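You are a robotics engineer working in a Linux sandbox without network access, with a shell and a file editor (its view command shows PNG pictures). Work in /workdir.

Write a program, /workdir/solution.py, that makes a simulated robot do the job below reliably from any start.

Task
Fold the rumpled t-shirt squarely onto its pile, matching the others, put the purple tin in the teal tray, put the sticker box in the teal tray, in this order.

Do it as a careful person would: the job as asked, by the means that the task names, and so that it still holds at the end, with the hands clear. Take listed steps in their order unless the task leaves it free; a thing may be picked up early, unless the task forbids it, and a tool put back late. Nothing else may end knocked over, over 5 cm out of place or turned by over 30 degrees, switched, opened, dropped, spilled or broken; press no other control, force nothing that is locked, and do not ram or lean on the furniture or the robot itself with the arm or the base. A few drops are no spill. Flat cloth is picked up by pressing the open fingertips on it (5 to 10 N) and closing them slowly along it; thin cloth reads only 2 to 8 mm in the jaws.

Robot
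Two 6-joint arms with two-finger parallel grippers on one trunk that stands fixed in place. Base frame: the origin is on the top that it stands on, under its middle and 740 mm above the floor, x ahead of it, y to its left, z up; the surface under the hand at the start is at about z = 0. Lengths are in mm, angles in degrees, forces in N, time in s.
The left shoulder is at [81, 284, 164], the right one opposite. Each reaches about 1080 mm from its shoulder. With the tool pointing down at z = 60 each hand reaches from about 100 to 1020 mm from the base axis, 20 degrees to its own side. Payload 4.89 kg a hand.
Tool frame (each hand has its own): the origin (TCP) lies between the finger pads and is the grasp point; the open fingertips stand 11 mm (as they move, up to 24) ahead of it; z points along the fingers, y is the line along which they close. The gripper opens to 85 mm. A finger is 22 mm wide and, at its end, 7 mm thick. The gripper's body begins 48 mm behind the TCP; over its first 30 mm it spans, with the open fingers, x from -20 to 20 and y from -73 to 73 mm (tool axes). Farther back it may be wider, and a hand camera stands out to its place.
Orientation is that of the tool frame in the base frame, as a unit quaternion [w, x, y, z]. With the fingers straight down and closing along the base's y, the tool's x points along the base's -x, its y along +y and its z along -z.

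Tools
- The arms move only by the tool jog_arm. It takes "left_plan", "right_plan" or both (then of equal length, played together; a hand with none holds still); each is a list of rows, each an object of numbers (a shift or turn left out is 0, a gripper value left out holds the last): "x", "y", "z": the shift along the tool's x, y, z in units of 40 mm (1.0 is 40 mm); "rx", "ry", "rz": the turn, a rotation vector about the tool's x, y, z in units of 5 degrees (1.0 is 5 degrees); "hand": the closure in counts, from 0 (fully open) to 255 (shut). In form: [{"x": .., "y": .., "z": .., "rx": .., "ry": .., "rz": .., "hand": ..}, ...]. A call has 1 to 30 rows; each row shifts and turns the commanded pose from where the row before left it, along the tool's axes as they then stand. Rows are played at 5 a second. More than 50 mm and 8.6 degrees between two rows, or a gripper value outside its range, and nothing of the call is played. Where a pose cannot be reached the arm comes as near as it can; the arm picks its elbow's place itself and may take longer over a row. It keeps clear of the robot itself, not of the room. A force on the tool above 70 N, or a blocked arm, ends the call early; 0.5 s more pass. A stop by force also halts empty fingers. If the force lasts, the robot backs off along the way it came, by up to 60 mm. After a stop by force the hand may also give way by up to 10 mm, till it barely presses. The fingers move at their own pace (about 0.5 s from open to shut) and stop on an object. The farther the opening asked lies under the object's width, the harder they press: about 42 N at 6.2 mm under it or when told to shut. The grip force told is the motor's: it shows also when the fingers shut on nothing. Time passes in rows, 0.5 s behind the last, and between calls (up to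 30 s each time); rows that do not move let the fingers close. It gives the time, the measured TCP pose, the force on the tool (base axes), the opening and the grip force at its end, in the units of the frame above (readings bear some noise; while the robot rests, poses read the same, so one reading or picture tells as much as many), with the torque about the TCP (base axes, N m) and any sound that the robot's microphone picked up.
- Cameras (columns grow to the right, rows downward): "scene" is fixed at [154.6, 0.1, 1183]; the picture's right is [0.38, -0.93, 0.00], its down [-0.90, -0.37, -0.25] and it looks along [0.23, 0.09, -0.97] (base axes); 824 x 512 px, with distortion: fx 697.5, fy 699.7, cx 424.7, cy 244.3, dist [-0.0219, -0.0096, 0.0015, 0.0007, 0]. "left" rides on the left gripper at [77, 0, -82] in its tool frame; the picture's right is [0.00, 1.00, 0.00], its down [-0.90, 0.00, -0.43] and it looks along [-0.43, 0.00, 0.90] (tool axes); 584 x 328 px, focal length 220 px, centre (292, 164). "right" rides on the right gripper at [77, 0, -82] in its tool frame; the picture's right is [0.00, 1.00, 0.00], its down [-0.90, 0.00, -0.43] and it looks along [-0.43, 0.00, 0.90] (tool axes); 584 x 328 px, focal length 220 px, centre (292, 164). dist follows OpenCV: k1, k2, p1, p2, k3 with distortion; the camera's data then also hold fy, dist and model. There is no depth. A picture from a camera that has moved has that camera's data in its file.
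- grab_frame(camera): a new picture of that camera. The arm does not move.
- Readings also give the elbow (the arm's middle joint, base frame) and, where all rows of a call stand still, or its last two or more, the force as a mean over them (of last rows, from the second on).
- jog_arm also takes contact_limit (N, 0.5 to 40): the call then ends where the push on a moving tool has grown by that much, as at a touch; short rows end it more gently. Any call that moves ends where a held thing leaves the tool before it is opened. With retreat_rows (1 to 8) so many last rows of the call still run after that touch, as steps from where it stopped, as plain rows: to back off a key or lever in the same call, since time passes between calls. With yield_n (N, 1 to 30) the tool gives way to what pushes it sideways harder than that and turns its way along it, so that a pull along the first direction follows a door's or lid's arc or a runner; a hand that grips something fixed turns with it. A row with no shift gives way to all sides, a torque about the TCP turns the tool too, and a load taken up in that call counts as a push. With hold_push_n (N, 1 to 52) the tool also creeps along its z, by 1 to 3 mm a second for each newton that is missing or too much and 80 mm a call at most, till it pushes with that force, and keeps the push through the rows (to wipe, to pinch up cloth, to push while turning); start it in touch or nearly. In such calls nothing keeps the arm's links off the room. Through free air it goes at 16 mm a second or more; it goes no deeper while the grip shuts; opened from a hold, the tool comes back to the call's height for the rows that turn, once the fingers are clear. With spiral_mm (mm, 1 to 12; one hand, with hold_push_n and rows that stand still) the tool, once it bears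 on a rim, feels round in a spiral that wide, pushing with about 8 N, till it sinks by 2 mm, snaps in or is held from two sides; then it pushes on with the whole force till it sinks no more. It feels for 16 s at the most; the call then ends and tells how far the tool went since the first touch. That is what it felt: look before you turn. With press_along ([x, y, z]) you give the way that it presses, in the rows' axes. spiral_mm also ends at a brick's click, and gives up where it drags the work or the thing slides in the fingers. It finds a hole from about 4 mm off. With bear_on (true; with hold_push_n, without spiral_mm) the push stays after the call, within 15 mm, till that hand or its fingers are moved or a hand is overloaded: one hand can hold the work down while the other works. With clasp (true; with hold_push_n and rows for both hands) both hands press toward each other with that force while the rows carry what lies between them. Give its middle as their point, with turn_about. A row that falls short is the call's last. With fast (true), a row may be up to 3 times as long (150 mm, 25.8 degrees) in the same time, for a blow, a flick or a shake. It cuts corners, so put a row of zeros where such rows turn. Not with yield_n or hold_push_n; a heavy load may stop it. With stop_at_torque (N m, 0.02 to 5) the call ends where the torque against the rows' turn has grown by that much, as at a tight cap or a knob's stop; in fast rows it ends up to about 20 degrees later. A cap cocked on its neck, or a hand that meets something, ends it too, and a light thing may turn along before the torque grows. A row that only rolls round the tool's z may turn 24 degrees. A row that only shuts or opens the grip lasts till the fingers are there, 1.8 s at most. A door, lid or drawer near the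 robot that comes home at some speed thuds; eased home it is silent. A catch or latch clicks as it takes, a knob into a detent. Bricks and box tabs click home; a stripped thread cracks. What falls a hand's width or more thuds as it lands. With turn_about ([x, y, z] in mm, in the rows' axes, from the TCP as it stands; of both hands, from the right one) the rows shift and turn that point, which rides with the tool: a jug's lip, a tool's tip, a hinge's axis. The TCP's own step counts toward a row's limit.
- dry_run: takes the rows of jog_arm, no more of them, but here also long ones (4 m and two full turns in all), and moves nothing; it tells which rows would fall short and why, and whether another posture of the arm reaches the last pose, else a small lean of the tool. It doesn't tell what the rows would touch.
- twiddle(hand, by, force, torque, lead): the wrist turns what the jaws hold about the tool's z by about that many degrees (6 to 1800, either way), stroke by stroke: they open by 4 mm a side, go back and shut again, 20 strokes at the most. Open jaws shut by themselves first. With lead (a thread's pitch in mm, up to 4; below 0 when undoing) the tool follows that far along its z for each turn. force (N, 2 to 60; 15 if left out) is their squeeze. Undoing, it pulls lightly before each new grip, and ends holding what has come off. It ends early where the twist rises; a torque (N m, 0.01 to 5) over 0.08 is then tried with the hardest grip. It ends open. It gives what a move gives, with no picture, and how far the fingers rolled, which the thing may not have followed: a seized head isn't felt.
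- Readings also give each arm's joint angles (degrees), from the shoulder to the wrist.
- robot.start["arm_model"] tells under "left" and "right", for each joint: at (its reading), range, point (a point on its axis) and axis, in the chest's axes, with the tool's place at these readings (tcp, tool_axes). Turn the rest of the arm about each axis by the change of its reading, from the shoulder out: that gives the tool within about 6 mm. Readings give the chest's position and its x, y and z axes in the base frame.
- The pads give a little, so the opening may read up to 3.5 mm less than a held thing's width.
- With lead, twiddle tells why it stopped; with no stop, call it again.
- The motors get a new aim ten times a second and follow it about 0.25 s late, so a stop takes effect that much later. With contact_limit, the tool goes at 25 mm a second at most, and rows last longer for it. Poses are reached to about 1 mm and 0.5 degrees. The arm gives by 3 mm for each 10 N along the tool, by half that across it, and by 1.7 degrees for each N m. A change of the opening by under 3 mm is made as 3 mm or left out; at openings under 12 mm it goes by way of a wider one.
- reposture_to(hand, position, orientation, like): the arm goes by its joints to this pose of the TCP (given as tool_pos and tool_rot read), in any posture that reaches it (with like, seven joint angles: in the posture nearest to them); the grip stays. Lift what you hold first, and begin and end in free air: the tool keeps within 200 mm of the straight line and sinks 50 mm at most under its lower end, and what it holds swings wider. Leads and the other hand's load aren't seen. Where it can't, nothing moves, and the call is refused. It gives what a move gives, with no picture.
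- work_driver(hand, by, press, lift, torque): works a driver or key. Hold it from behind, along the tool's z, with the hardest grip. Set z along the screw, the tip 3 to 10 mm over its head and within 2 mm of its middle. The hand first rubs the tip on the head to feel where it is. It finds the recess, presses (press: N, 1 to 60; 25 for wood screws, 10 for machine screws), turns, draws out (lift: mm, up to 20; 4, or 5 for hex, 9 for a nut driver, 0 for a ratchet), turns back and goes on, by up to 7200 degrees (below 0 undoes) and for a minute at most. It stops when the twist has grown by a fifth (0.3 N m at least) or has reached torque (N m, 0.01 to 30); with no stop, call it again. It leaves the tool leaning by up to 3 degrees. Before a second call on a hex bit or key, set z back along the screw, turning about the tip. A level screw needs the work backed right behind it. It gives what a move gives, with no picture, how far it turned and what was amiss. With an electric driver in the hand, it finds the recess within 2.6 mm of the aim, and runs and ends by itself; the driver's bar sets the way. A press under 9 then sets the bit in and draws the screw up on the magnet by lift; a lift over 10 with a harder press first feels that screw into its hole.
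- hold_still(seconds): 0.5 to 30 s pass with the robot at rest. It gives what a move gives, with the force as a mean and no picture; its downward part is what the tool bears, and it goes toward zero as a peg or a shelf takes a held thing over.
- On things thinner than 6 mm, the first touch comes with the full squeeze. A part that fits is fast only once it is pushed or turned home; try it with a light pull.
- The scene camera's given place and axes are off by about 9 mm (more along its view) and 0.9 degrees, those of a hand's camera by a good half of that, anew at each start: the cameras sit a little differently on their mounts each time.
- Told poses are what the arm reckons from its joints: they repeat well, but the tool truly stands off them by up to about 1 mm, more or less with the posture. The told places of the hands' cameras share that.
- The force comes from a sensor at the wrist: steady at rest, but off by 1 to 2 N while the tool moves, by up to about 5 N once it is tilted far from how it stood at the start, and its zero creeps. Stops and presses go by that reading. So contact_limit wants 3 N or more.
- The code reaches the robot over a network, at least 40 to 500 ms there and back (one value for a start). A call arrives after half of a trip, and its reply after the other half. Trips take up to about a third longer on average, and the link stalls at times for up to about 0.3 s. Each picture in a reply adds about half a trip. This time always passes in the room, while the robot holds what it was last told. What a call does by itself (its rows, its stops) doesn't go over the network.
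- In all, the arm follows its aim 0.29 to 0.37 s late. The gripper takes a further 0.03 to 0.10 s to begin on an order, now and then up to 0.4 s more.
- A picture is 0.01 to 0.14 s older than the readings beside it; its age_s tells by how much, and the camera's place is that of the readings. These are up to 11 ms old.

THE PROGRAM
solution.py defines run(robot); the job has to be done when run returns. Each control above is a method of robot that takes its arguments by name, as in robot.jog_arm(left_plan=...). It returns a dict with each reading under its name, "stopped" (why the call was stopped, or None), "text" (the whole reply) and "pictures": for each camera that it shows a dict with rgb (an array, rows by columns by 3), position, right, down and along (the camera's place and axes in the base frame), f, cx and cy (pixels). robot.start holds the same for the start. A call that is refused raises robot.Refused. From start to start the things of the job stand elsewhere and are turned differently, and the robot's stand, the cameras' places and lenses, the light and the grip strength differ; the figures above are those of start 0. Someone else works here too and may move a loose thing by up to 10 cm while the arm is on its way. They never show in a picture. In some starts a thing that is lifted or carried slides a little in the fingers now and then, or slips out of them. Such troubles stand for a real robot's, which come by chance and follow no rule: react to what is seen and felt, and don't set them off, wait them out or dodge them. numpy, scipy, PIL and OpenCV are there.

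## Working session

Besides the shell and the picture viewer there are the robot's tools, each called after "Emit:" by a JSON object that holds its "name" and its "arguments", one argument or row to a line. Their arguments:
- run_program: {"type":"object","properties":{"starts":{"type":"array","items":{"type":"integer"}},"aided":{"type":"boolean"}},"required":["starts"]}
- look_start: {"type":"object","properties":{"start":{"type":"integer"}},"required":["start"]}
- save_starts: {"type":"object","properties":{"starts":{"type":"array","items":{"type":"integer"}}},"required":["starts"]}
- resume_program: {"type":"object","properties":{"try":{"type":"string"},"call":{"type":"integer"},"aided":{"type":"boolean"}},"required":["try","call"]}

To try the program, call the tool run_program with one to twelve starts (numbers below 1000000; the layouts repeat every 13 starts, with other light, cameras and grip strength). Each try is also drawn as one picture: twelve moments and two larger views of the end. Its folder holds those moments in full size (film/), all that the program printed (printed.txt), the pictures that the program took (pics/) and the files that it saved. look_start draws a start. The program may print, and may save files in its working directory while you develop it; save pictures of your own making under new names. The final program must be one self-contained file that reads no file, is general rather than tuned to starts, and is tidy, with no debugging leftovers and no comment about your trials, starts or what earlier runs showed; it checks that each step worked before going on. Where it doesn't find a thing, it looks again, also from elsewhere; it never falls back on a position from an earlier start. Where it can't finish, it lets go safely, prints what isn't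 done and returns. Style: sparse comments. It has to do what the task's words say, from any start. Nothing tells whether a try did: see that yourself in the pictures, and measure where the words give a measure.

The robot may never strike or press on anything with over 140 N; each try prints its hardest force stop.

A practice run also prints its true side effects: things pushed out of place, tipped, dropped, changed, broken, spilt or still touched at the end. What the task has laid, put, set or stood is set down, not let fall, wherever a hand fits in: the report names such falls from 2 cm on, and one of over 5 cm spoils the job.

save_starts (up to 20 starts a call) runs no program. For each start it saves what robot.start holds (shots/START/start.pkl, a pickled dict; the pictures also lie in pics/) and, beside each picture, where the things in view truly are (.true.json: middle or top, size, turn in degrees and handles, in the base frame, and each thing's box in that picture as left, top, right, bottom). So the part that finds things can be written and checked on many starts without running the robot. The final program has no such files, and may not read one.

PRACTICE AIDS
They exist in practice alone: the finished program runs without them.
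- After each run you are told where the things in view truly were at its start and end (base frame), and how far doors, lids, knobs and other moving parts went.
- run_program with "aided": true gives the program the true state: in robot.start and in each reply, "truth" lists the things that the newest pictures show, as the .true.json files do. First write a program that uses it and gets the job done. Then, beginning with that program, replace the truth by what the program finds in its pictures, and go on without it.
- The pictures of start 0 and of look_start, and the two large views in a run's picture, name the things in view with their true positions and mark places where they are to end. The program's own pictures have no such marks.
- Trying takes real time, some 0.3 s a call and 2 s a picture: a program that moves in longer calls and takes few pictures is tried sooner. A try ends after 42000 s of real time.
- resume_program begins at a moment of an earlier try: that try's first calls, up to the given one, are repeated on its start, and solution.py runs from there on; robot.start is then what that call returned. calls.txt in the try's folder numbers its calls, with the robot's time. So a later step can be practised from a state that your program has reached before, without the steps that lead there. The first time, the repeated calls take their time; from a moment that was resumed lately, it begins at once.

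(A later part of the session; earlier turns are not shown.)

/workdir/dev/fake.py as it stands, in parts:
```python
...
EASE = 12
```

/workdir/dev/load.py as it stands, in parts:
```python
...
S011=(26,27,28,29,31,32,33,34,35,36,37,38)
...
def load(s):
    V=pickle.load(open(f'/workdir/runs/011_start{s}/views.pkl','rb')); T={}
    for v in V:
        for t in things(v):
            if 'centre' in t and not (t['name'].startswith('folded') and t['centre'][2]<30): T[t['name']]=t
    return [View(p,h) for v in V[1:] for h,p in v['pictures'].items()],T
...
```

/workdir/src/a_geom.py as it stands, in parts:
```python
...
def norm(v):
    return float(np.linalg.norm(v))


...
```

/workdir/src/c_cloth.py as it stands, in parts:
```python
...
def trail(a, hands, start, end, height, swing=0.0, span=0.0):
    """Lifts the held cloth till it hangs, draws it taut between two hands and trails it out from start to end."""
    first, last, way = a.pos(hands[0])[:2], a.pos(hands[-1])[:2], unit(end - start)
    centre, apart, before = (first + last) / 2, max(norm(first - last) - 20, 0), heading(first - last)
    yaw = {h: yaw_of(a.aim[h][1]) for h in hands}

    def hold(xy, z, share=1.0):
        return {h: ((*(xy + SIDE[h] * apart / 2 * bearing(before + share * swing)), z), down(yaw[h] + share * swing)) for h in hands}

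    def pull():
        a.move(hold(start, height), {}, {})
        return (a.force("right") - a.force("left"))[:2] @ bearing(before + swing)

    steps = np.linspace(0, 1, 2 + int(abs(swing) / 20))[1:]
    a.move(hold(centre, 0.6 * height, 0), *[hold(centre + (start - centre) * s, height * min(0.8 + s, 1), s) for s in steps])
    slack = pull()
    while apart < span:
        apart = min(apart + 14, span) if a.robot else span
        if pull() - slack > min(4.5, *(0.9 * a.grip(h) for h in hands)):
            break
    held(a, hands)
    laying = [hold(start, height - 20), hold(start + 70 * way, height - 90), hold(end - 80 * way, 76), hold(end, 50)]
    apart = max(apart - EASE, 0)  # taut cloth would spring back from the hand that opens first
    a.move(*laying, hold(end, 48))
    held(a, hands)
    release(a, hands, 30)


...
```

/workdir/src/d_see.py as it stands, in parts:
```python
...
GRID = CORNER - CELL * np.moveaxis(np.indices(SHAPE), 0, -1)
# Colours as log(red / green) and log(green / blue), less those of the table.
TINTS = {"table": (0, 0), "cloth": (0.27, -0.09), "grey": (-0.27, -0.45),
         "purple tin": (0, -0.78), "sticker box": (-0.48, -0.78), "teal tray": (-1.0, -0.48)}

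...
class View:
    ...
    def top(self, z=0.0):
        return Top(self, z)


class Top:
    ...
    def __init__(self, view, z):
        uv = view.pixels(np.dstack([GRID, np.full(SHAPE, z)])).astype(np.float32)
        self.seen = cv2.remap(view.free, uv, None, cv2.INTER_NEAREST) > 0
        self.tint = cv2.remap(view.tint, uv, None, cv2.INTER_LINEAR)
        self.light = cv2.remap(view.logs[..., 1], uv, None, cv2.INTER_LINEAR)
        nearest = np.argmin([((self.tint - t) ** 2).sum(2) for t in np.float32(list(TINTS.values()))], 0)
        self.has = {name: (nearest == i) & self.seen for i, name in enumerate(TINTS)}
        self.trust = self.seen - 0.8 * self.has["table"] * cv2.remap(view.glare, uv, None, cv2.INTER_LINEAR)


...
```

```bash
cd /workdir; cat src/g_unfold.py src/h_fold.py
```

```text
def both_ways(p, q):
    """The two ways to give two places to the hands, the uncrossed one first."""
    return sorted([dict(left=p, right=q), dict(left=q, right=p)], key=lambda grips: grips["right"][1] - grips["left"][1])


def hands_for(p):
    return HANDS if p[1] > 0 else HANDS[::-1]


def ways_across(scene, height, overshoots):
    for overshoot, way, run in itertools.product(overshoots, (-1, 1) if scene.middle >= 0 else (1, -1), (height, height - 70)):
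        end = np.clip(scene.middle + way * overshoot, scene.right + 50, scene.left - 50)
        start = np.clip(end - way * run, scene.right + 25, scene.left - 25)
        if abs(end - start) > 240:
            yield from ((vec(420, start), vec(420, end), after) for after in (180, 0)[::-way])


def ways_along(scene):
    return [(vec(scene.far - start, scene.middle + aside), vec(end, scene.middle + aside), 90) for aside in (0, -30) for start, end in ((30, 240), (70, 280))]


def drag_heap(scene, shirt):
    """Takes the heap by its topmost fold and draws it out towards the robot."""
    start, end = vec(580, scene.middle), vec(280, scene.middle)

    def drag(a, h):
        travel(a, {h: (vec(*shirt.centre, 190), down(), 50)})
        for z in (75, 55, 38):
            a.move({h: ((*shirt.centre, z), None, 50)})
            a.move({h: (None, None, 0)})
            if a.holds(h):
                return trail(a, [h], start, end, 320)
        raise Trouble("no cloth in the fingers")

    scene.a.first([partial(drag, h=h) for h in hands_for(shirt.centre)])
    return [end]


def hang_out(a, scene, h):
    """Hangs the shirt from one hand and trails it out, so that its lowest point lies farthest."""
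    park(a, OTHER[h])
    trail(a, [h], vec(scene.far - 70, scene.middle), vec(195, scene.middle), 560)
    return [a.pos(h)[:2]]


def drag_by(scene, grips, z=0.0):
    def drag(a, h, grip):
        pinch(a, {h: (grip, down())}, z=z)
        return hang_out(a, scene, h)

    return scene.a.first([partial(drag, h=h, grip=grip) for grip in grips for h in hands_for(grip)])


def drag_by_tip(scene, shirt, tip):
    return drag_by(scene, [shirt.inside(tip, depth) for depth in (19, 45, 70, 110)])


def drag_off_pile(scene, misses):
    grips = [scene.pile.at(x, y) for x, y in ((85, 60), (30, 30), (60, -30), (-20, 0))]
    return drag_by(scene, grips[misses % len(grips):], scene.pile.top + 14)


def lay_pair(scene, shirt, tips):
    """Stretches the shirt between two of its tips and lays it out; returns where these now lie."""
    ways = [(way, 400, 480) for way in ways_across(scene, 400, (170, 110))] + [(way, 490, 340) for way in ways_along(scene)]
    return scene.a.first([partial(lay_by_two, grips=grips, way=way, height=height, span=span)
                          for depth in (19, 45) for way, height, span in ways
                          for grips in both_ways(*(shirt.inside(tip, depth) for tip in tips))])


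def lay_by_hem(scene, shirt, hem):
    """Lays the shirt face down with its hem towards the robot, or else sideways for a change of hands."""
    u = unit(hem[1] - hem[0])
    p, q = (shirt.edge_near(corner - 20 * perp(u), perp(u)) - 12 * perp(u) for corner in (hem[0] + 18 * u, hem[1] - 18 * u))
    grips = dict(left=p, right=q) if shirt.face_up(hem) else dict(left=q, right=p)
    ways = [(grips, (vec(scene.far, scene.middle + aside), vec(250, scene.middle + aside), 90)) for aside in (0, -15, 15)]
    ways += [(grips, way) for way in ways_across(scene, 480, (110, 50)) for grips in both_ways(p, q)]
    return scene.a.first([partial(lay_by_two, grips=grips, way=way, height=505, span=298, gap=28) for grips, way in ways])


def next_pair(shirt, ends):
    """The tip that trailed farthest behind the hands, with the more pointed of the ends that they held."""
    way = shirt.away_from(ends)
    tip, end = shirt.tip(way), min(map(shirt.end_near, ends), key=lambda end: len(shirt.around(end, 60)))
    return [tip, end] if (tip - ends[0]) @ way > 130 else None


def unfold(scene, stage, ends):
    """Works the shirt into lying flat and face down; returns it with the frame of its body."""
    pairs, hems, near_misses, stuck = 0, 0, 0, 0
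    for attempt in itertools.takewhile(lambda _: scene.a.last["clock"] < PATIENCE, itertools.count()):
        try:
            shirt = stage != "piled" and scene.shirt()
            hem = shirt and stuck < 2 and stage != "folded" and shirt.hem()
            trace("STAGE", attempt, stage, "area", shirt and shirt.area, "hem", hem and [ii(p) for p in hem], "up", hem and shirt.face_up(hem), "L", hem and round(shirt.depths(hem).max()))
            tucked = stage == "hemmed" and hem and norm(hem[1] - hem[0]) < 285
            if hem and not shirt.face_up(hem) and shirt.away_from(hem)[0] > 0.97 and norm((hem[0] + hem[1]) / 2 - (240, scene.middle)) < 50:
                body = shirt.spread(hem, min(near_misses / 2, 1))
                if body:
                    return shirt, body
                near_misses += 1
                tucked = tucked or stage == "hemmed" and shirt.depths(hem).max() < SHORT + 5
            pair = shirt and stage == "laid" and pairs < 4 and next_pair(shirt, ends)
            if not shirt:
                stage, ends = "drawn", drag_off_pile(scene, stuck)
            elif hem and hems < 4 and not tucked:
                stage, ends, hems = "hemmed", lay_by_hem(scene, shirt, hem), hems + 1
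            elif stage == "hemmed":
                stage, ends, hems = "laid", lay_pair(scene, shirt, shirt.sleeves(ends)), 0
            elif pair:
                stage, ends, pairs = "laid", lay_pair(scene, shirt, pair), pairs + 1
            elif stage == "hung":
                stage, ends, pairs = "laid", lay_pair(scene, shirt, [shirt.end_near(ends[0]), shirt.farthest(ends[0])]), 0
            elif stage == "drawn":
                stage, ends, hems = "hung", drag_by_tip(scene, shirt, shirt.farthest(ends[0])), 0
            elif stage == "heap" and shirt.area < 33000 and not stuck:
                stage, ends = "drawn", drag_heap(scene, shirt)
            else:
                stage, ends = "drawn", drag_by_tip(scene, shirt, shirt.tip(bearing(137 * attempt)))
            stuck = 0
        except Trouble as why:
            trace("TROUBLE", why)
            stuck += 1
            stage, ends = let_go(scene) or ((stage, ends) if stuck == 1 else ("heap", []))
            if stuck > 5:
                raise
    raise Trouble("the shirt would not lie flat")


def let_go(scene):
    """Lays down in the free lane whatever cloth is still held; then tells the stage reached and where the hands let go."""
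    a = scene.a
    hands = [h for h in HANDS if 0.4 < a.opening[h] < 18]
    if not hands:
        return rise(a, HANDS, 150)
    centre = np.mean([a.pos(h) for h in hands], 0)
    ways = [[vec(0, 0, max(330 - centre[2], 0)), vec(470, scene.middle, 330) - centre, vec(400, scene.middle, 40) - centre],
            [vec(0, 0, 45 + a.height(centre[None, :2])[0] - centre[2])], [np.zeros(3)]]

    def set_down(a, shifts):
        for h in HANDS:
            if h not in hands:
                park(a, h)
        a.move(*[{h: (a.pos(h) + shift,) for h in hands} for shift in shifts])
        release(a, hands, 40)
        return "heap", []

    hang = [lambda a: ("hung", hang_out(a, scene, hands[0]))] if len(hands) == 1 and centre[2] > 200 else []
    try:
        return a.first(hang + [partial(set_down, shifts=shifts) for shifts in ways])
    except Trouble:
        a.move({h: (None, None, 40) for h in hands})
        return "heap", []
def overhang(scene, view, body, side):
    """How far out from the body's middle line the cloth lies beside the chest."""
    keep("edge", [view])
    for part in scene.loose_cloth(shares([view], 10)[0]):
        local = body.local(GRID[part])
        return (side * local[np.abs(local[:, 0] - body.length + 105) < 65, 1]).max(initial=0)
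    raise Trouble("the shirt was not found")


def fold_side(scene, shirt, body, side):
    """Folds one side with its sleeve onto the back, a little farther at the hem so that this end stays hidden later."""
    local = body.local(shirt.points) * (1, side)
    edge = local[local[:, 0] < 45, 1].max()
    sleeve = local[np.abs(local[:, 0] - body.length + 98) < 12, 1].max()
    corner = local[local[:, 1] > edge - 35, 0].min() + 15, edge - 8
    near, far = HANDS[::side]
    half, inward = scene.pile.width / 2 - 3, vec(*-side * perp(body.axis), 0)

    def turn_in(a, out, lean, wide):
        starts = {near: (*corner, half - 9), far: (body.length - 98, min(sleeve - 13, out), half)}
        fold_over(a, {h: (body.at(x, side * y), body.at(x, side * (2 * line + 11 - y)), 0) for h, (x, y, line) in starts.items()}, lean)
        release(a, [near])
        a.move({near: (vec(*body.at(body.length - 140, side * (half + wide)), 330), down(-90 * side), 85)})
        for _ in range(3 if a.robot else 0):
            excess = overhang(scene, scene.view(near), body, side) - half
            trace("EXCESS", side, round(excess, 1), "sleeve", round(sleeve), "out", out, "lean", lean)
            draw_in = lambda a: a.move({far: (a.pos(far) + min(1.8 * excess, 45) * inward,)}, step=25)
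            if excess < 3.5 or not a.can(draw_in):
                break
            draw_in(a)
        release(a, [far])

    limit = sleeve + 7
    for _ in range(3):
        action = scene.a.choose([partial(turn_in, out=out, lean=lean, wide=wide) for out in (225, 205, 185, 165, 150, 135) if out < max(limit, 136)
                                 for lean, wide in ((45, 10), (30, 10), (15, 10), (0, 50))])
        try:
            return action(scene.a)
        except Missed:
            limit = action.keywords["out"]
    raise Trouble("the side could not be picked up")


def measure(scene, axis):
    """The shirt and the rectangle around it, with its length along the given axis."""
    shirt = scene.shirt()
    if shirt is None:
        raise Trouble("the shirt was not found")
    rect = Rect.along(shirt.points, axis)
    trace("RECT", ii(rect.centre), round(heading(rect.axis), 1), round(rect.length), round(rect.width), round(shirt.area / rect.length / rect.width, 3), rect.edges(shirt.points).round().tolist())
    return shirt, rect


def fold_hem(scene, shirt, strip):
    """Folds the hem up towards the collar."""
    local, moves = strip.local(shirt.points), {}
    line = strip.length / 2 - scene.pile.length - 16
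    for h in HANDS:
        y = SIDE[h] * ((local[local[:, 0] < 50 - strip.length / 2, 1] * SIDE[h]).max() - 14)
        x = local[np.abs(local[:, 1] - y) < 10, 0].min() + 9
        moves[h] = strip.at(x, y), strip.at(2 * line - x, y), heading(strip.axis) - 90 * SIDE[h]

    def turn_up(a, lean):
        fold_over(a, moves, lean, z=3, land=22)
        release(a, HANDS)

    scene.a.first([partial(turn_up, lean=lean) for lean in (45, 35, 25, 10)])


def fold(scene, shirt, body):
    """Folds the flat shirt to the pile's size and returns the packet's rectangle."""
    pile = scene.pile
    fold_side(scene, shirt, body, 1)
    shirt, _ = measure(scene, body.axis)
    fold_side(scene, shirt, body, -1)
    shirt, strip = measure(scene, body.axis)
    along, left, right = strip.edges(shirt.points).T
    strip = Rect.along(shirt.points, unit(strip.axis + np.polyfit(along, (left + right) / 2, 1)[0] * perp(strip.axis)))
    trace("STRIP", round(heading(strip.axis), 1), round(strip.width))
    if strip.width > pile.width + 16 or np.median(left - right) < pile.width - 26 or shirt.area < 0.84 * strip.length * strip.width:
        raise Trouble("the sides are not folded squarely")
    fold_hem(scene, shirt, strip)
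    shirt, packet = measure(scene, strip.axis)
    if packet.width > pile.width + 16 or not -14 < packet.length - pile.length < 20 or shirt.area < 0.84 * packet.length * packet.width:
        raise Trouble("the hem is not folded squarely")
    _, left, right = packet.edges(shirt.points)[0]
    return Rect(packet.at(0, (left + right) / 2), packet.axis, packet.length, left - right)


def stack(scene, packet):
    scene.find_pile(scene.pile.mask())
    styles = [((20, 20), (45, 45), 0), ((26, 20), (60, 45), 7), ((33, 18), (75, 45), 14), ((36, 20), (80, 50), 18)]
    scene.a.first([partial(carry_to_pile, packet=packet, pile=scene.pile, splay=dict(zip(HANDS, splay)), pitch=dict(zip(HANDS, pitch)), dodge=dodge)
                   for splay, pitch, dodge in styles])


def neat_on_pile(scene):
    """Whether the shirt lies face up on the pile, even with its edges and with nothing sticking out."""
    pile = scene.pile
    views = scene.look_at_pile(pile.centre)
    keep("stacked", views)
    parts = blobs(pile_outline(views, pile.mask(80) & scene.table, pile.top + 16), 25000)
    logos = blobs(opened(pile.mask(-15) & (shares(views, pile.top + 22)[0]["cloth"] < 0.4), 3), 2000)
    if not parts or not logos or print_height(views, GRID[grown(logos[0], 10)]) < pile.top + 6:
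        return False
    local, aside = pile.local(GRID[parts[0]]), pile.local(GRID[logos[0]].mean(0))[1]
    over = np.array([local.max(0), -local.min(0)]) - vec(pile.length, pile.width) / 2
    rows = np.abs(local[:, 0]) < pile.length / 2 - 25
    bulge = [(side * local[:, 1]).max() - 2 * (side * local[rows & (side * local[:, 1] > 0), 1]).mean() for side in (1, -1)]
    trace("PILE over [[far, left], [near, right]]", over.round().tolist(), "bulge", ii(bulge), "aside", round(aside), "logo", logos[0].sum() * 4, pile.local(GRID[logos[0]].mean(0)), "top", print_height(views, GRID[grown(logos[0], 10)]) - pile.top)
    return np.abs(over).max() < 21 and np.abs(over.sum(0)).max() < 29 and max(bulge) < 11.5 and abs(aside) < 20
```

```bash
cd /workdir; cat src/i_items.py src/y_main.py dev/dbg.py dev/t30.py dev/t28.py dev/t27.py dev/t11.py dev/fake.py dev/mk.sh
```

```text
TALL = {"purple tin": 18, "sticker box": 20, "teal tray": 22}
AREA = {"purple tin": 1960, "sticker box": 3150, "teal tray": 16500}
GRASP, CARRY = 25, 68  # heights of the TCP


def spot(scene, view, name):
    """The thing's rectangle where this view shows all of it."""
    top = view.top(TALL[name] * (0.9 if name == "teal tray" else 0.6))
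    for part in blobs(closed(opened(top.has[name] & scene.table, 2), 8), 0.3 * AREA[name]):
        hull = filled(GRID[part])
        if 0.75 < hull.sum() * CELL ** 2 / AREA[name] < 1.5 and top.seen[grown(hull, 5)].all():
            rect = Rect.around(hull)
            rect.centre = GRID[hull].mean(0)
            scene.seen_at[name] = rect.centre
            return rect
    return None


def find(scene, name):
    """Looks straight down on a thing where it was last seen, then over the table."""
    sweep = [(vec(x, y), 400) for y in (scene.right - 150, scene.right + 150) for x in (540, 300)]
    for _ in range(3):
        for place, z in [(scene.seen_at[name], z) for z in (230, 400) if name in scene.seen_at] + sweep:
            view = scene.look({"right": (vec(*(place + (40, 0)), z), down(0, 8, (-1, 0)), 85)})[0]
            rect = spot(scene, view, name)
            keep(name.split()[-1], [view])
            if rect and norm(rect.centre - view.frame()[0][:2]) < 0.3 * z + 20:
                return rect, view
            if rect:
                break
    raise Trouble(f"the {name} was not found")


def lies_in(thing, tray):
    reach = np.abs(tray.local(GRID[thing.mask(-7)])).max(0)
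    return (reach < vec(tray.length, tray.width) / 2 + 3).all()


def plan_grasp(thing, name, view, tray, tried):
    """The turn of the hand that leaves most room for the fingers, and the thing's size between them."""
    clutter = opened(~view.top(10).has["table"], 3) & ~thing.mask(7)
    room = cv2.distanceTransform((~clutter).astype(np.uint8), cv2.DIST_L2, 3) * CELL
    if name == "purple tin":
        grasps = [(heading(tray.axis) + turned, thing.width, abs(turned) / 90) for turned in range(-90, 90, 15)]
    else:
        grasps = [(heading(thing.axis), thing.width, 0), (heading(thing.axis) + 90, thing.length, 5.5)]

    def score(grasp):
        yaw, size, cost = grasp
        fingers = [thing.centre + s * (size / 2 + 10) * perp(bearing(yaw)) + t * bearing(yaw) for s in (1, -1) for t in (-9, 0, 9)]
        return min(sample(room, np.array(fingers)).min(), 16) - cost - 4 * sum(abs(wrap(yaw - old, 180)) < 20 for old in tried)

    yaw, size, _ = max(grasps, key=score)
    return wrap(yaw - 30, 180) + 30, size


def pick(scene, name, thing, yaw, size):
    """Centres the hand over the thing, takes it gently and lifts it just clear of the tray."""
    a, h = scene.a, "right"
    view = scene.look({h: (vec(*thing.centre, 110), down(yaw), 85)})[0]
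    keep("over", [view])
    now = spot(scene, view, name)
    if not now or norm(now.centre - thing.centre) > 8 or name != "purple tin" and abs(wrap(heading(now.axis) - heading(thing.axis), 180)) > 8:
        raise Trouble(f"the {name} has been moved")
    a.move({h: ((*now.centre, 55), None, min(size + 10, 85))})
    if not a.move({h: ((*now.centre, GRASP),)}, step=10, contact_limit=8):
        raise Trouble(f"the fingers landed on the {name}")
    for gap in np.arange(size + 1, size - 14, -3.1):
        a.move({h: (None, None, gap)})
        if a.grip(h) > 10:
            break
    else:
        raise Trouble(f"the {name} was missed")
    a.move({h: ((*now.centre, CARRY),)}, step=20)


def set_down(scene, name, place, yaw=None):
    """Carries the held thing to a place and lets go of it there, unless it meets something on the way down."""
    a, h = scene.a, "right"
    a.move({h: ((*a.pos(h)[:2], CARRY),)}, {h: ((*place, CARRY), None if yaw is None else down(yaw))}, step=25, spin=5)
    a.move({h: ((*place, GRASP - 6),)}, step=5, contact_limit=4)
    if a.pos(h)[2] > GRASP + 13 and yaw is not None:
        raise Trouble(f"the {name} met something over the tray")
    a.move({h: (None, None, min(a.opening[h] + 9, 85))})
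    rise(a, [h], 110)
    scene.seen_at[name] = place


def put_in_tray(scene, name, beside=None):
    a, tried, free = scene.a, [], vec(560, scene.middle)
    for _ in range(9):
        try:
            tray, _ = find(scene, "teal tray")
            other = find(scene, beside)[0] if beside else None
            thing, view = find(scene, name)
            trace("ITEM", name, thing.centre, round(heading(thing.axis)), thing.length, thing.width, "tray", tray.centre, round(heading(tray.axis)), tray.length, tray.width)
            if lies_in(thing, tray):
                return
            yaw, size = plan_grasp(thing, name, view, tray, tried)
            tried.append(yaw)
            pick(scene, name, thing, yaw, size)
            if size > thing.width:  # held by its ends it leaves the fingers no room in the tray
                set_down(scene, name, free)
                tried = []
            else:
                along = -np.sign(tray.local(other.centre)[0]) * 37 if other else np.sign(tray.axis[1]) * 45
                set_down(scene, name, tray.at(along, 0), wrap(heading(tray.axis) - yaw, 180) + yaw)
        except Trouble as why:
            trace("TROUBLE", why)
            if a.grip("right") > 8 and a.opening["right"] > 15:
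                set_down(scene, name, free)
            rise(a, ["right"], 110)
    raise Trouble(f"the {name} would not go in the tray")
def shirt_onto_pile(scene):
    stage, ends = "heap", []
    while True:
        shirt, body = unfold(scene, stage, ends)
        try:
            stack(scene, fold(scene, shirt, body))
            if neat_on_pile(scene):
                break
            if scene.a.last["clock"] > PATIENCE - 200:
                print("Not done: the t-shirt lies on its pile, but not squarely.")
                break
            stage, ends = "piled", []
        except Trouble as why:
            trace("TROUBLE", why)
            stage, ends = let_go(scene) or ("folded", [])
    scene.heights[scene.heights <= LOW] = 0
    scene.heights[scene.pile.mask(10)] = scene.pile.top + 35


def run(robot):
    a = Arms(Counted(robot))
    steps = {"fold the t-shirt onto its pile": shirt_onto_pile,
             "put the purple tin in the teal tray": partial(put_in_tray, name="purple tin"),
             "put the sticker box in the teal tray": partial(put_in_tray, name="sticker box", beside="purple tin")}
    try:
        scene = Scene(a)
        trace("SCENE", scene.pile.centre, heading(scene.pile.axis), scene.pile.length, scene.pile.width, scene.pile.top, "lane", scene.right, scene.left, scene.middle, scene.seen_at)
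        keep_scene(scene)
        for step in list(steps):
            steps[step](scene)
            del steps[step]
        rise(a, HANDS, 300)
    except Trouble as why:
        print(f"Not done: {'; '.join(steps)} ({why}).")
import time, os, pickle
START = int(os.getcwd().split('start')[-1].split('_')[0]) if 'start' in os.getcwd() else 0
LOG = open('log.txt', 'w')
def ii(v): return [int(round(x)) for x in v]
def trace(*a): print(*a, file=LOG, flush=True)
def shirt_truth(r):
    for t in r.get('truth', {}).get('things', []) if isinstance(r.get('truth'), dict) else r.get('truth', []):
        if 'own_corners' in t: return t
CALLS, LAST = [0], [{}]
def trace_move(a, part, kw):
    r = a.last
    s = f"    #{CALLS[0]} t={r['clock']} w={time.time() % 100000:.0f} n={len(next(iter(part.values())))} {kw or ''} "
    for h in part:
        s += f"| {h[0]} {ii(r[h+'_tool_pos'])} e={ii(np.array(r[h+'_tool_pos']) - part[h][-1][0])} F={r[h+'_contact_force']} g={r[h+'_finger_gap']}/{r[h+'_gripper_force']} "
    if r['stopped']: s += 'STOP ' + r['stopped']
    extra = [l for l in r['text'].split('\n') if not l.startswith(('left_', 'right_', 'chest', 'clock', 'left joints', 'right joints', 'stops so far', 'hardest press')) and l != r['stopped']]
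    trace(s, extra or '')
    t = shirt_truth(r)
    if t: trace('          ', [ii(c) for c in t['own_corners']], ii(t['neck']), t['lies_open'], t['top_z'])
class Counted:
    def __init__(self, robot):
        self.robot, self.Refused = robot, robot.Refused
        self.start = dict(robot.start)
        if 'arm_model' not in self.start:
            self.start['arm_model'] = pickle.load(open('/workdir/shots/0/start.pkl', 'rb'))['arm_model']
    def __getattr__(self, name):
        def call(**kw):
            CALLS[0] += 1
            r = getattr(self.robot, name)(**kw)
            LAST[0] = {**LAST[0], **r}
            return r
        return call
KEPT = [0]
def keep(tag, views):
    KEPT[0] += 1
    pickle.dump([(v.picture, v.hand, v.mount) for v in views], open(f'k{KEPT[0]:02d}_{tag}.pkl', 'wb'))
    trace('KEEP', KEPT[0], tag, 'call', CALLS[0], 't', LAST[0].get('clock'), shirt_truth(LAST[0]) if tag in ('shirt', 'stacked') else '')
def keep_scene(scene):
    pickle.dump({k: vars(v) if k == 'pile' else v for k, v in vars(scene).items() if k != 'a'}, open('scene.pkl', 'wb'))
def load_scene(a, path):
    sc = Scene.__new__(Scene); sc.a = a
    vars(sc).update(pickle.load(open(path, 'rb'))); sc.pile = Rect(**sc.pile)
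    a.height = lambda xy: sample(sc.heights, xy)
    return sc
EASE = 12
exec(open('/workdir/dev/t11.py').read().split("if __name__")[0])
T=[]
for s in S011:
    sc,Tr=scene_for(s); V,_=load(s); sh,seen=shares(V[:8])
    im=np.zeros(SHAPE+(3,),np.uint8); im[...,0]=sh['cloth']*255; im[...,1]=sh['table']*160; im[...,2]=sh['teal tray']*255
    im[sc.table&~grown(sc.table,-4)]=255; m=sc.heights>0; im[m&~grown(m,-4)]=(255,255,0)
    T.append(cv2.resize(im,(600,320),interpolation=cv2.INTER_AREA)); print(s,sc.right,sc.left,sc.middle,sc.far,{k:ii(v) for k,v in sc.seen_at.items()})
Image.fromarray(np.vstack([np.hstack(T[i:i+3]) for i in range(0,12,3)])).save('/workdir/pics/v.png')
exec(open('/workdir/dev/t17.py').read().split("if __name__=='__main__':\n  for")[0])
T=[]
for item in sys.argv[1:]:
    d,k=item.split(':'); d='/workdir/runs/'+d.replace('_','_start'); k=int(k)
    V=views_of(f'{d}/k{k:02d}_shirt.pkl'); sh=shirt_of(d,k); sc=pickle.load(open(f'{d}/scene.pkl','rb'))
    im=blend(V).copy(); m=sh.mask&~grown(sh.mask,-2); im[m]=(0,255,255); im[sh.pale&grown(sh.mask,-6)]=(0,0,255)
    r,c=((CORNER-vec(440,sc['middle']))/CELL).astype(int)
    T.append(im[r-150:r+150,c-150:c+150]); hem=sh.hem(); print(item,sh.area,hem and ([ii(p) for p in hem],sh.face_up(hem)))
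    if hem: sh.spread(hem,0)
T+=[T[0]*0]*(-len(T)%5)
Image.fromarray(np.vstack([np.hstack(T[i:i+5]) for i in range(0,len(T),5)])).save('/workdir/pics/v.png')
exec(open('/workdir/dev/ks.py').read().split("if __name__")[0])
items=sys.argv[1:]
W=Image.new('RGB',(1800,300*((len(items)*2+5)//6)),'white'); D=ImageDraw.Draw(W); n=0
for item in items:
    d,k=item.split(':'); d='/workdir/runs/'+d.replace('_','_start'); k=int(k)
    V=views_of(f'{d}/k{k:02d}_shirt.pkl'); sc=pickle.load(open(f'{d}/scene.pkl','rb'))
    tops=[v.top(3) for v in V[:2]]
    lane=sc['table']&(sc['heights']==0)&~Rect(**sc['pile']).mask(40)&(GRID[...,0]>150)&(GRID[...,1]>sc['right'])&(GRID[...,1]<sc['left']-60)
    anyc=blobs(ndi.binary_fill_holes(closed((tops[0].has['cloth']|tops[1].has['cloth'])&lane,6)))[0]
    cl=grown(anyc,-14); tb=lane&~grown(anyc,16)
    for t in tops:
        ox,oy=n%6*300,n//6*300; n+=1
        P=lambda a,b:(ox+110+a*350,oy+130-b*350)
        for m,c in ((tb,'blue'),(cl,'red')):
            for a,b in t.tint[m&t.seen][::4]:
                if abs(a)<0.5 and -0.48<b<0.37 and a>-0.3: D.point(P(a,b),c)
        D.line([P(0.16+0.04,-0.3),P(0.16-0.035,0.3)],'black'); D.line([P(0.16-0.3*0.9,-0.3+0.02),P(0.16+0.3*0.9,0.32)],'green')
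        D.text((ox+3,oy+3),item,'black'); D.rectangle((ox,oy,ox+300,oy+300),outline='grey')
W.save('/workdir/pics/v.png')
exec(open('/workdir/dev/load.py').read())
import sys
VERB=len(sys.argv)>2
LOGS=[]
def trace(*a):
    LOGS.append(' '.join(map(str,a)))
def scene_for(s):
    V,T=load(s); a=ghost(s%13)
    sc=Scene.__new__(Scene); sc.a=a
    m,table,sh,seen=pickle.load(open(f'/tmp/sv{s}.pkl','rb'))
    g=globals(); g['calibrate']=lambda v,t: m
    t=T['folded orange t-shirt']
    def fp(patch):
        sc.pile=Rect(vec(*t['centre'][:2]),bearing(t['yaw']-90),222,186,54); sc.heights[sc.pile.mask(5)]=54; return True
    sc.find_pile=fp; assert sc.survey(V[:8])
    return sc,T
def home(sc): travel(sc.a,{h:(vec(450,min(sc.middle,120)+SIDE[h]*145,440),down(-90*SIDE[h]),85) for h in HANDS})
TEMPLATE=[(435,50),(415,88),(388,150),(340,215),(285,200),(290,157),(0,159)]
def synth(foot,ang,pts=None):
    pts=pts or TEMPLATE
    pts=pts+[(x,-y) for x,y in pts[::-1]]
    r=Rect(vec(*foot),bearing(ang),0,0); P=np.array([r.at(*p) for p in pts])
    m=cv2.fillPoly(np.zeros(SHAPE,np.uint8),[np.round((CORNER-P)/CELL)[:,::-1].astype(np.int32)],1)>0
    from types import SimpleNamespace as NS
    return Shirt(m,np.zeros(SHAPE,bool),[NS(trust=np.ones(SHAPE),tint=np.zeros((*SHAPE,2)),light=np.zeros(SHAPE))])
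def attempt(sc,name,f):
    del LOGS[:]; t0=time.time(); keepst=(dict(sc.a.aim),dict(sc.a.joints),dict(sc.a.opening))
    try: r=f(); home(sc); res='ok'
    except Trouble as e: res='FAIL '+str(e); r=None
    n=[l for l in LOGS if l.startswith('cannot')]
    if res!='ok' or n and VERB or len(n)>3: print(f'   {name}: {res} ({len(n)} no, {time.time()-t0:.0f}s)', [ii(x) for x in r] if isinstance(r,list) else '', ([x[7:70] for x in n[:12]] if VERB else sorted(set(x[7:50] for x in n))[:6]) if res!='ok' else '')
    sc.a.aim,sc.a.joints,sc.a.opening=keepst
if __name__=='__main__':
  for s in map(int,sys.argv[1].split(',')):
    sc,T=scene_for(s); M=sc.middle; C=M
    print(s,s%13,'lane',sc.right,sc.left,'middle',M,C,{k:ii(v) for k,v in sc.seen_at.items()})
    home(sc)
    from types import SimpleNamespace as NS
    attempt(sc,'pile view',lambda: [travel(sc.a,{"right": (vec(*(sc.pile.centre + (155, side)), 340), down(0, 30, (-1, 0)), 85)}) for side in (-70,70)] and None)
    attempt(sc,'heap',lambda: drag_heap(sc,NS(centre=vec(*T['orange t-shirt']['centre'][:2]))))
    attempt(sc,'tip',lambda: drag_by(sc,[vec(560,C)]))
    attempt(sc,'tip near',lambda: drag_by(sc,[vec(190,C)]))
    attempt(sc,'off pile',lambda: drag_off_pile(sc,0))
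    fake=NS(inside=lambda p,d:p)
    attempt(sc,'ends',lambda: lay_pair(sc,fake,[vec(200,C),vec(620,C)]))
    for sg in (1,-1):
        ways=ways_along(sc)
        for x in (200,650): attempt(sc,f'side{sg},{x}',lambda: lay_pair(sc,fake,[vec(420,M+sg*140),vec(x,np.clip(M-sg*150,sc.right+50,sc.left-50))]))
        for pr in (0,999):
            sh=synth((400,M+sg*165),-90*sg); sh.face_up=lambda hem: pr
            attempt(sc,f'hem{sg},{pr}',lambda: lay_by_hem(sc,sh,sh.hem()))
    sh=synth((238,M),0); sh.face_up=lambda hem: True
    attempt(sc,'hem wrong',lambda: lay_by_hem(sc,sh,sh.hem()))
    attempt(sc,'sleeves',lambda: lay_pair(sc,sh,[vec(560,M+190),vec(560,M-190)]))
    sh.face_up=lambda hem: False
    attempt(sc,'hem again',lambda: lay_by_hem(sc,sh,sh.hem()))
    body=sh.spread(sh.hem(),0)
    for sd in (1,-1): attempt(sc,f'fold{sd}',lambda: fold_side(sc,sh,body,sd))
    st=synth((238,M),0,[(435,57),(420,89),(0,80)])
    attempt(sc,'hemfold',lambda: fold_hem(sc,st,Rect(vec(238+217,M),vec(1,0),435,178)))
    sc.find_pile=lambda c:None
    for x, y, half in ((350, -100, 115), (570, 40, 145), (450, -280, 145)): attempt(sc,f'look{x}',lambda: travel(sc.a,{h: (vec(x, min(M + y, 120) + SIDE[h] * half, 440), down(-90 * SIDE[h]), 85) for h in HANDS}))
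    attempt(sc,"stack",lambda: stack(sc,Rect(vec(238+435-117,M),vec(1,0),234,176)))
    big=synth((238,M),0,[(435,57),(345,250),(275,208),(290,157),(0,159)])
    for sd in (1,-1): attempt(sc,f"bigfold{sd}",lambda: fold_side(sc,big,body,sd))
import pickle, sys, glob, time
def trace(*a): print(*a)
def trace_move(*a): pass
for f in sorted(glob.glob('/workdir/src/[a-y]_*.py')): exec(compile(open(f).read(), f, 'exec'))
np.set_printoptions(precision=1, suppress=True, linewidth=150)
class Fake:
    def __init__(self, s=0): self.start = pickle.load(open(f'/workdir/shots/{s}/start.pkl', 'rb'))
def ghost(s=0):
    a = Arms(Fake(s)); a.robot = None; return a
def keep(*a): pass
def ii(v): return [int(round(x)) for x in v]
EASE = 12
cd /workdir; (cat src/[a-y]_*.py dev/dbg.py; for f in "$@"; do cat dev/$f; done) > solution.py; python3 -m py_compile solution.py; date
```

```bash
cd /workdir; cat dev/load.py; cat > dev/t31.py <<'EOF'
exec(open('/workdir/dev/load.py').read())
from PIL import Image, ImageDraw
W=Image.new('RGB',(1800,600),'white'); D=ImageDraw.Draw(W); n=0
for s in S011:
    V,T=load(s); V=V[:8]
    ox,oy=n%6*300,n//6*300; n+=1
    P=lambda a,b:(ox+110+a*350,oy+150-b*350)
    fl=(GRID[...,0]>780)&(np.abs(GRID[...,1])<400)
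    tb=(GRID[...,0]>660)&(GRID[...,0]<720)&(np.abs(GRID[...,1])<200)
    c=T['orange t-shirt']['centre']; cl=np.linalg.norm(GRID-c[:2],axis=2)<40
    meds=[]
    for v in V:
        t=v.top()
        for m,col in ((tb,'blue'),(fl,'brown'),(cl,'red')):
            for a,b in t.tint[m&t.seen][::30]:
                if -0.3<a<0.54 and -0.42<b<0.42: D.point(P(a,b),col)
        if (fl&t.seen).sum()>200: meds.append(np.r_[np.median(t.tint[fl&t.seen],0),np.median(t.light[fl&t.seen])-np.median(t.light[t.has['table']])])
    print(s,np.round(np.median(meds,0),2).tolist())
    for p in ((0,0),(0.27,-0.09),(0.32,0.04)): x,y=P(*p); D.ellipse((x-3,y-3,x+3,y+3),fill='black')
    D.text((ox+3,oy+3),str(s),'black'); D.rectangle((ox,oy,ox+300,oy+300),outline='grey')
W.save('/workdir/pics/v.png')
EOF
python3 dev/t31.py
```

```text
exec(open('/workdir/dev/fake.py').read())
from PIL import Image, ImageDraw
S011=(26,27,28,29,31,32,33,34,35,36,37,38)
def things(r): return r['truth']['things'] if isinstance(r['truth'],dict) else r['truth']
def load(s):
    V=pickle.load(open(f'/workdir/runs/011_start{s}/views.pkl','rb')); T={}
    for v in V:
        for t in things(v):
            if 'centre' in t and not (t['name'].startswith('folded') and t['centre'][2]<30): T[t['name']]=t
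    return [View(p,h) for v in V[1:] for h,p in v['pictures'].items()],T
def rgb(view,z=0):
    uv=view.pixels(np.dstack([GRID,np.full(SHAPE,z)])).astype(np.float32)
    return cv2.remap(view.picture['rgb'],uv,None,cv2.INTER_CUBIC)
26 [0.3199999928474426, 0.46000000834465027, -0.6299999952316284]
27 [0.33000001311302185, 0.4099999964237213, -0.8199999928474426]
28 [0.23000000417232513, 0.18000000715255737, -0.4399999976158142]
29 [0.27000001072883606, 0.3400000035762787, -0.5299999713897705]
31 [0.28999999165534973, 0.5699999928474426, -0.8999999761581421]
32 [0.2199999988079071, 0.23000000417232513, -0.44999998807907104]
33 [0.27000001072883606, 0.4000000059604645, -0.7400000095367432]
34 [0.28999999165534973, 0.27000001072883606, -0.8600000143051147]
35 [0.23999999463558197, 0.14000000059604645, -0.5]
36 [0.27000001072883606, 0.36000001430511475, -0.5099999904632568]
37 [0.23000000417232513, 0.23000000417232513, -0.5099999904632568]
38 [0.23999999463558197, 0.20999999344348907, -0.41999998688697815]
```

View /workdir/pics/v.png

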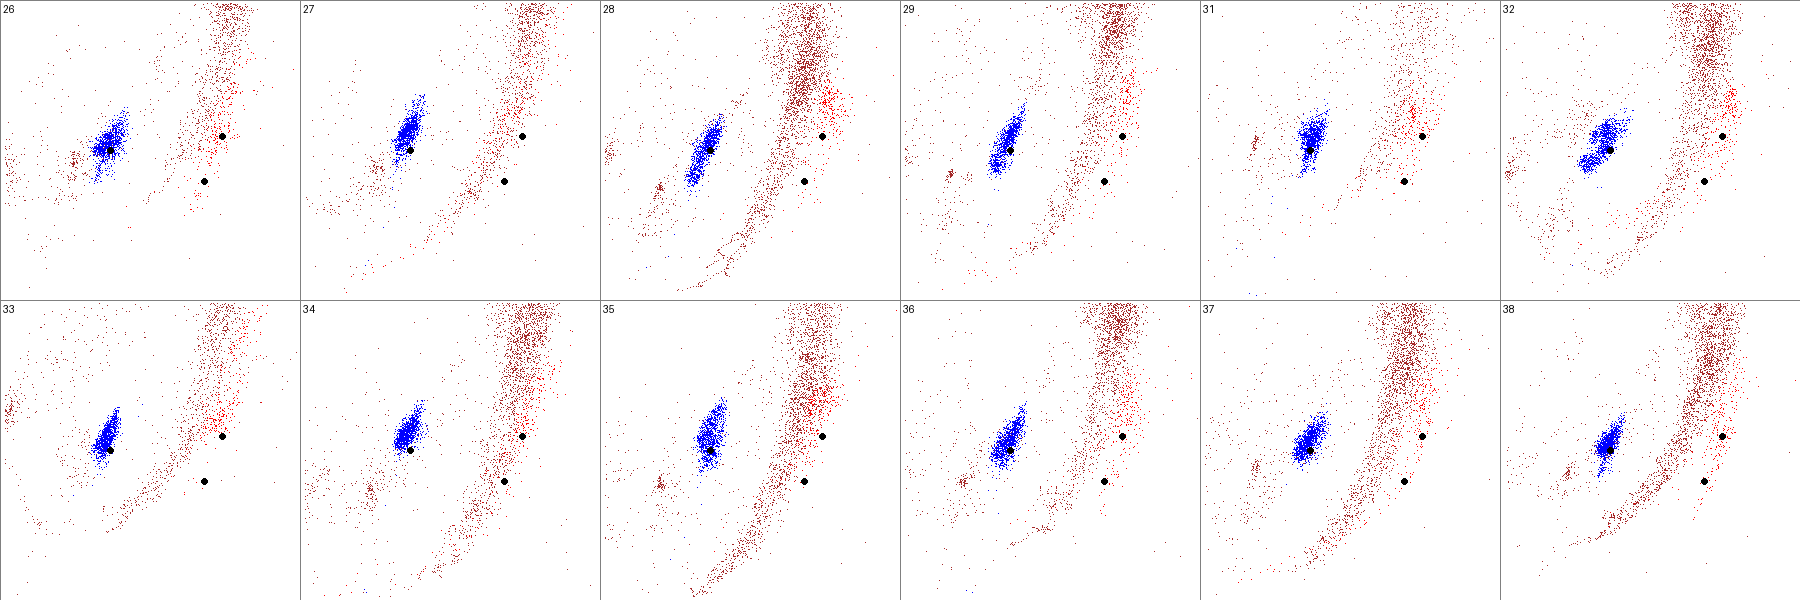

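```bash
cd /workdir; python3 - <<'EOF'
import re
p='src/d_see.py'; s=open(p).read()
s=s.replace('''TINTS = {"table": (0, 0), "cloth": (0.27, -0.09), "grey": (-0.27, -0.45),
         "purple tin": (0, -0.78), "sticker box": (-0.48, -0.78), "teal tray": (-1.0, -0.48)}''','''TINTS = {"table": [(0, 0)], "cloth": [(0.33, 0.04), (0.27, -0.09)], "grey": [(-0.27, -0.45)],
         "purple tin": [(0, -0.78)], "sticker box": [(-0.48, -0.78)], "teal tray": [(-1.0, -0.48)]}''')
s=s.replace('''        nearest = np.argmin([((self.tint - t) ** 2).sum(2) for t in np.float32(list(TINTS.values()))], 0)''','''        nearest = np.argmin([np.min([((self.tint - t) ** 2).sum(2) for t in np.float32(tints)], 0) for tints in TINTS.values()], 0)''')
open(p,'w').write(s)
p='src/c_cloth.py'; s=open(p).read()
s=s.replace("apart - EASE","apart - 12")
open(p,'w').write(s)
EOF
sed -i '/^EASE = 12/d' dev/dbg.py dev/fake.py; grep -n EASE src/* dev/*.py | head; cat dev/t17.py | head -30; rm -f /tmp/x; python3 dev/t30.py
```

```text
exec(open('/workdir/dev/ks.py').read().split("if __name__")[0])
def shirt_of(d,k):
    V=views_of(f'{d}/k{k:02d}_shirt.pkl'); sc=pickle.load(open(f'{d}/scene.pkl','rb'))
    share,seen=shares(V); part=blobs(closed(opened((share['cloth']>0.6)&sc['table']&~Rect(**sc['pile']).mask(18),4),5),5000)[0]
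    return Shirt(part,share['grey']>0.6,[v.top(3) for v in V])
if __name__=='__main__':
  for s in (52,53,55,58,59,61,62,64):
    for k in range(3,11):
        d=f'/workdir/runs/016_start{s}'
        if not glob.glob(f'{d}/k{k:02d}_shirt.pkl'): continue
        sh=shirt_of(d,k); hem=sh.hem()
        if hem:
            print(s,k,[ii(p) for p in hem],sh.face_up(hem),[ii(p) for p in sh.sleeves(hem)]); sh.spread(hem,0)
26 -168.0 400.0 38.0 736.0 {'purple tin': [601, -253], 'sticker box': [595, -360], 'teal tray': [483, -275]}
27 -120.0 362.0 52.0 736.0 {'purple tin': [585, -267], 'sticker box': [574, -360], 'teal tray': [481, -311]}
28 -150.0 394.0 56.0 736.0 {'purple tin': [595, -187], 'sticker box': [586, -303], 'teal tray': [481, -269]}
29 -102.0 348.0 70.0 738.0 {'purple tin': [603, -262], 'sticker box': [591, -366], 'teal tray': [485, -290]}
31 -118.0 338.0 54.0 738.0 {'purple tin': [617, -246], 'sticker box': [592, -343], 'teal tray': [477, -313]}
32 -414.0 136.0 -129.0 744.0 {'purple tin': [585, -453], 'sticker box': [608, -554], 'teal tray': [483, -521]}
33 -412.0 148.0 -117.0 736.0 {'purple tin': [614, -447], 'sticker box': [582, -563], 'teal tray': [482, -532]}
34 -162.0 414.0 44.0 744.0 {'purple tin': [582, -224], 'sticker box': [580, -311], 'teal tray': [484, -266]}
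35 -40.0 396.0 132.0 742.0 {'purple tin': [608, -188], 'sticker box': [601, -313], 'teal tray': [480, -173]}
36 -164.0 318.0 8.0 742.0 {'purple tin': [590, -235], 'sticker box': [602, -351], 'teal tray': [475, -314]}
37 -134.0 398.0 42.0 742.0 {'purple tin': [579, -201], 'sticker box': [607, -318], 'teal tray': [477, -282]}
38 -122.0 392.0 50.0 736.0 {'purple tin': [588, -226], 'sticker box': [557, -353], 'teal tray': [455, -326]}
```

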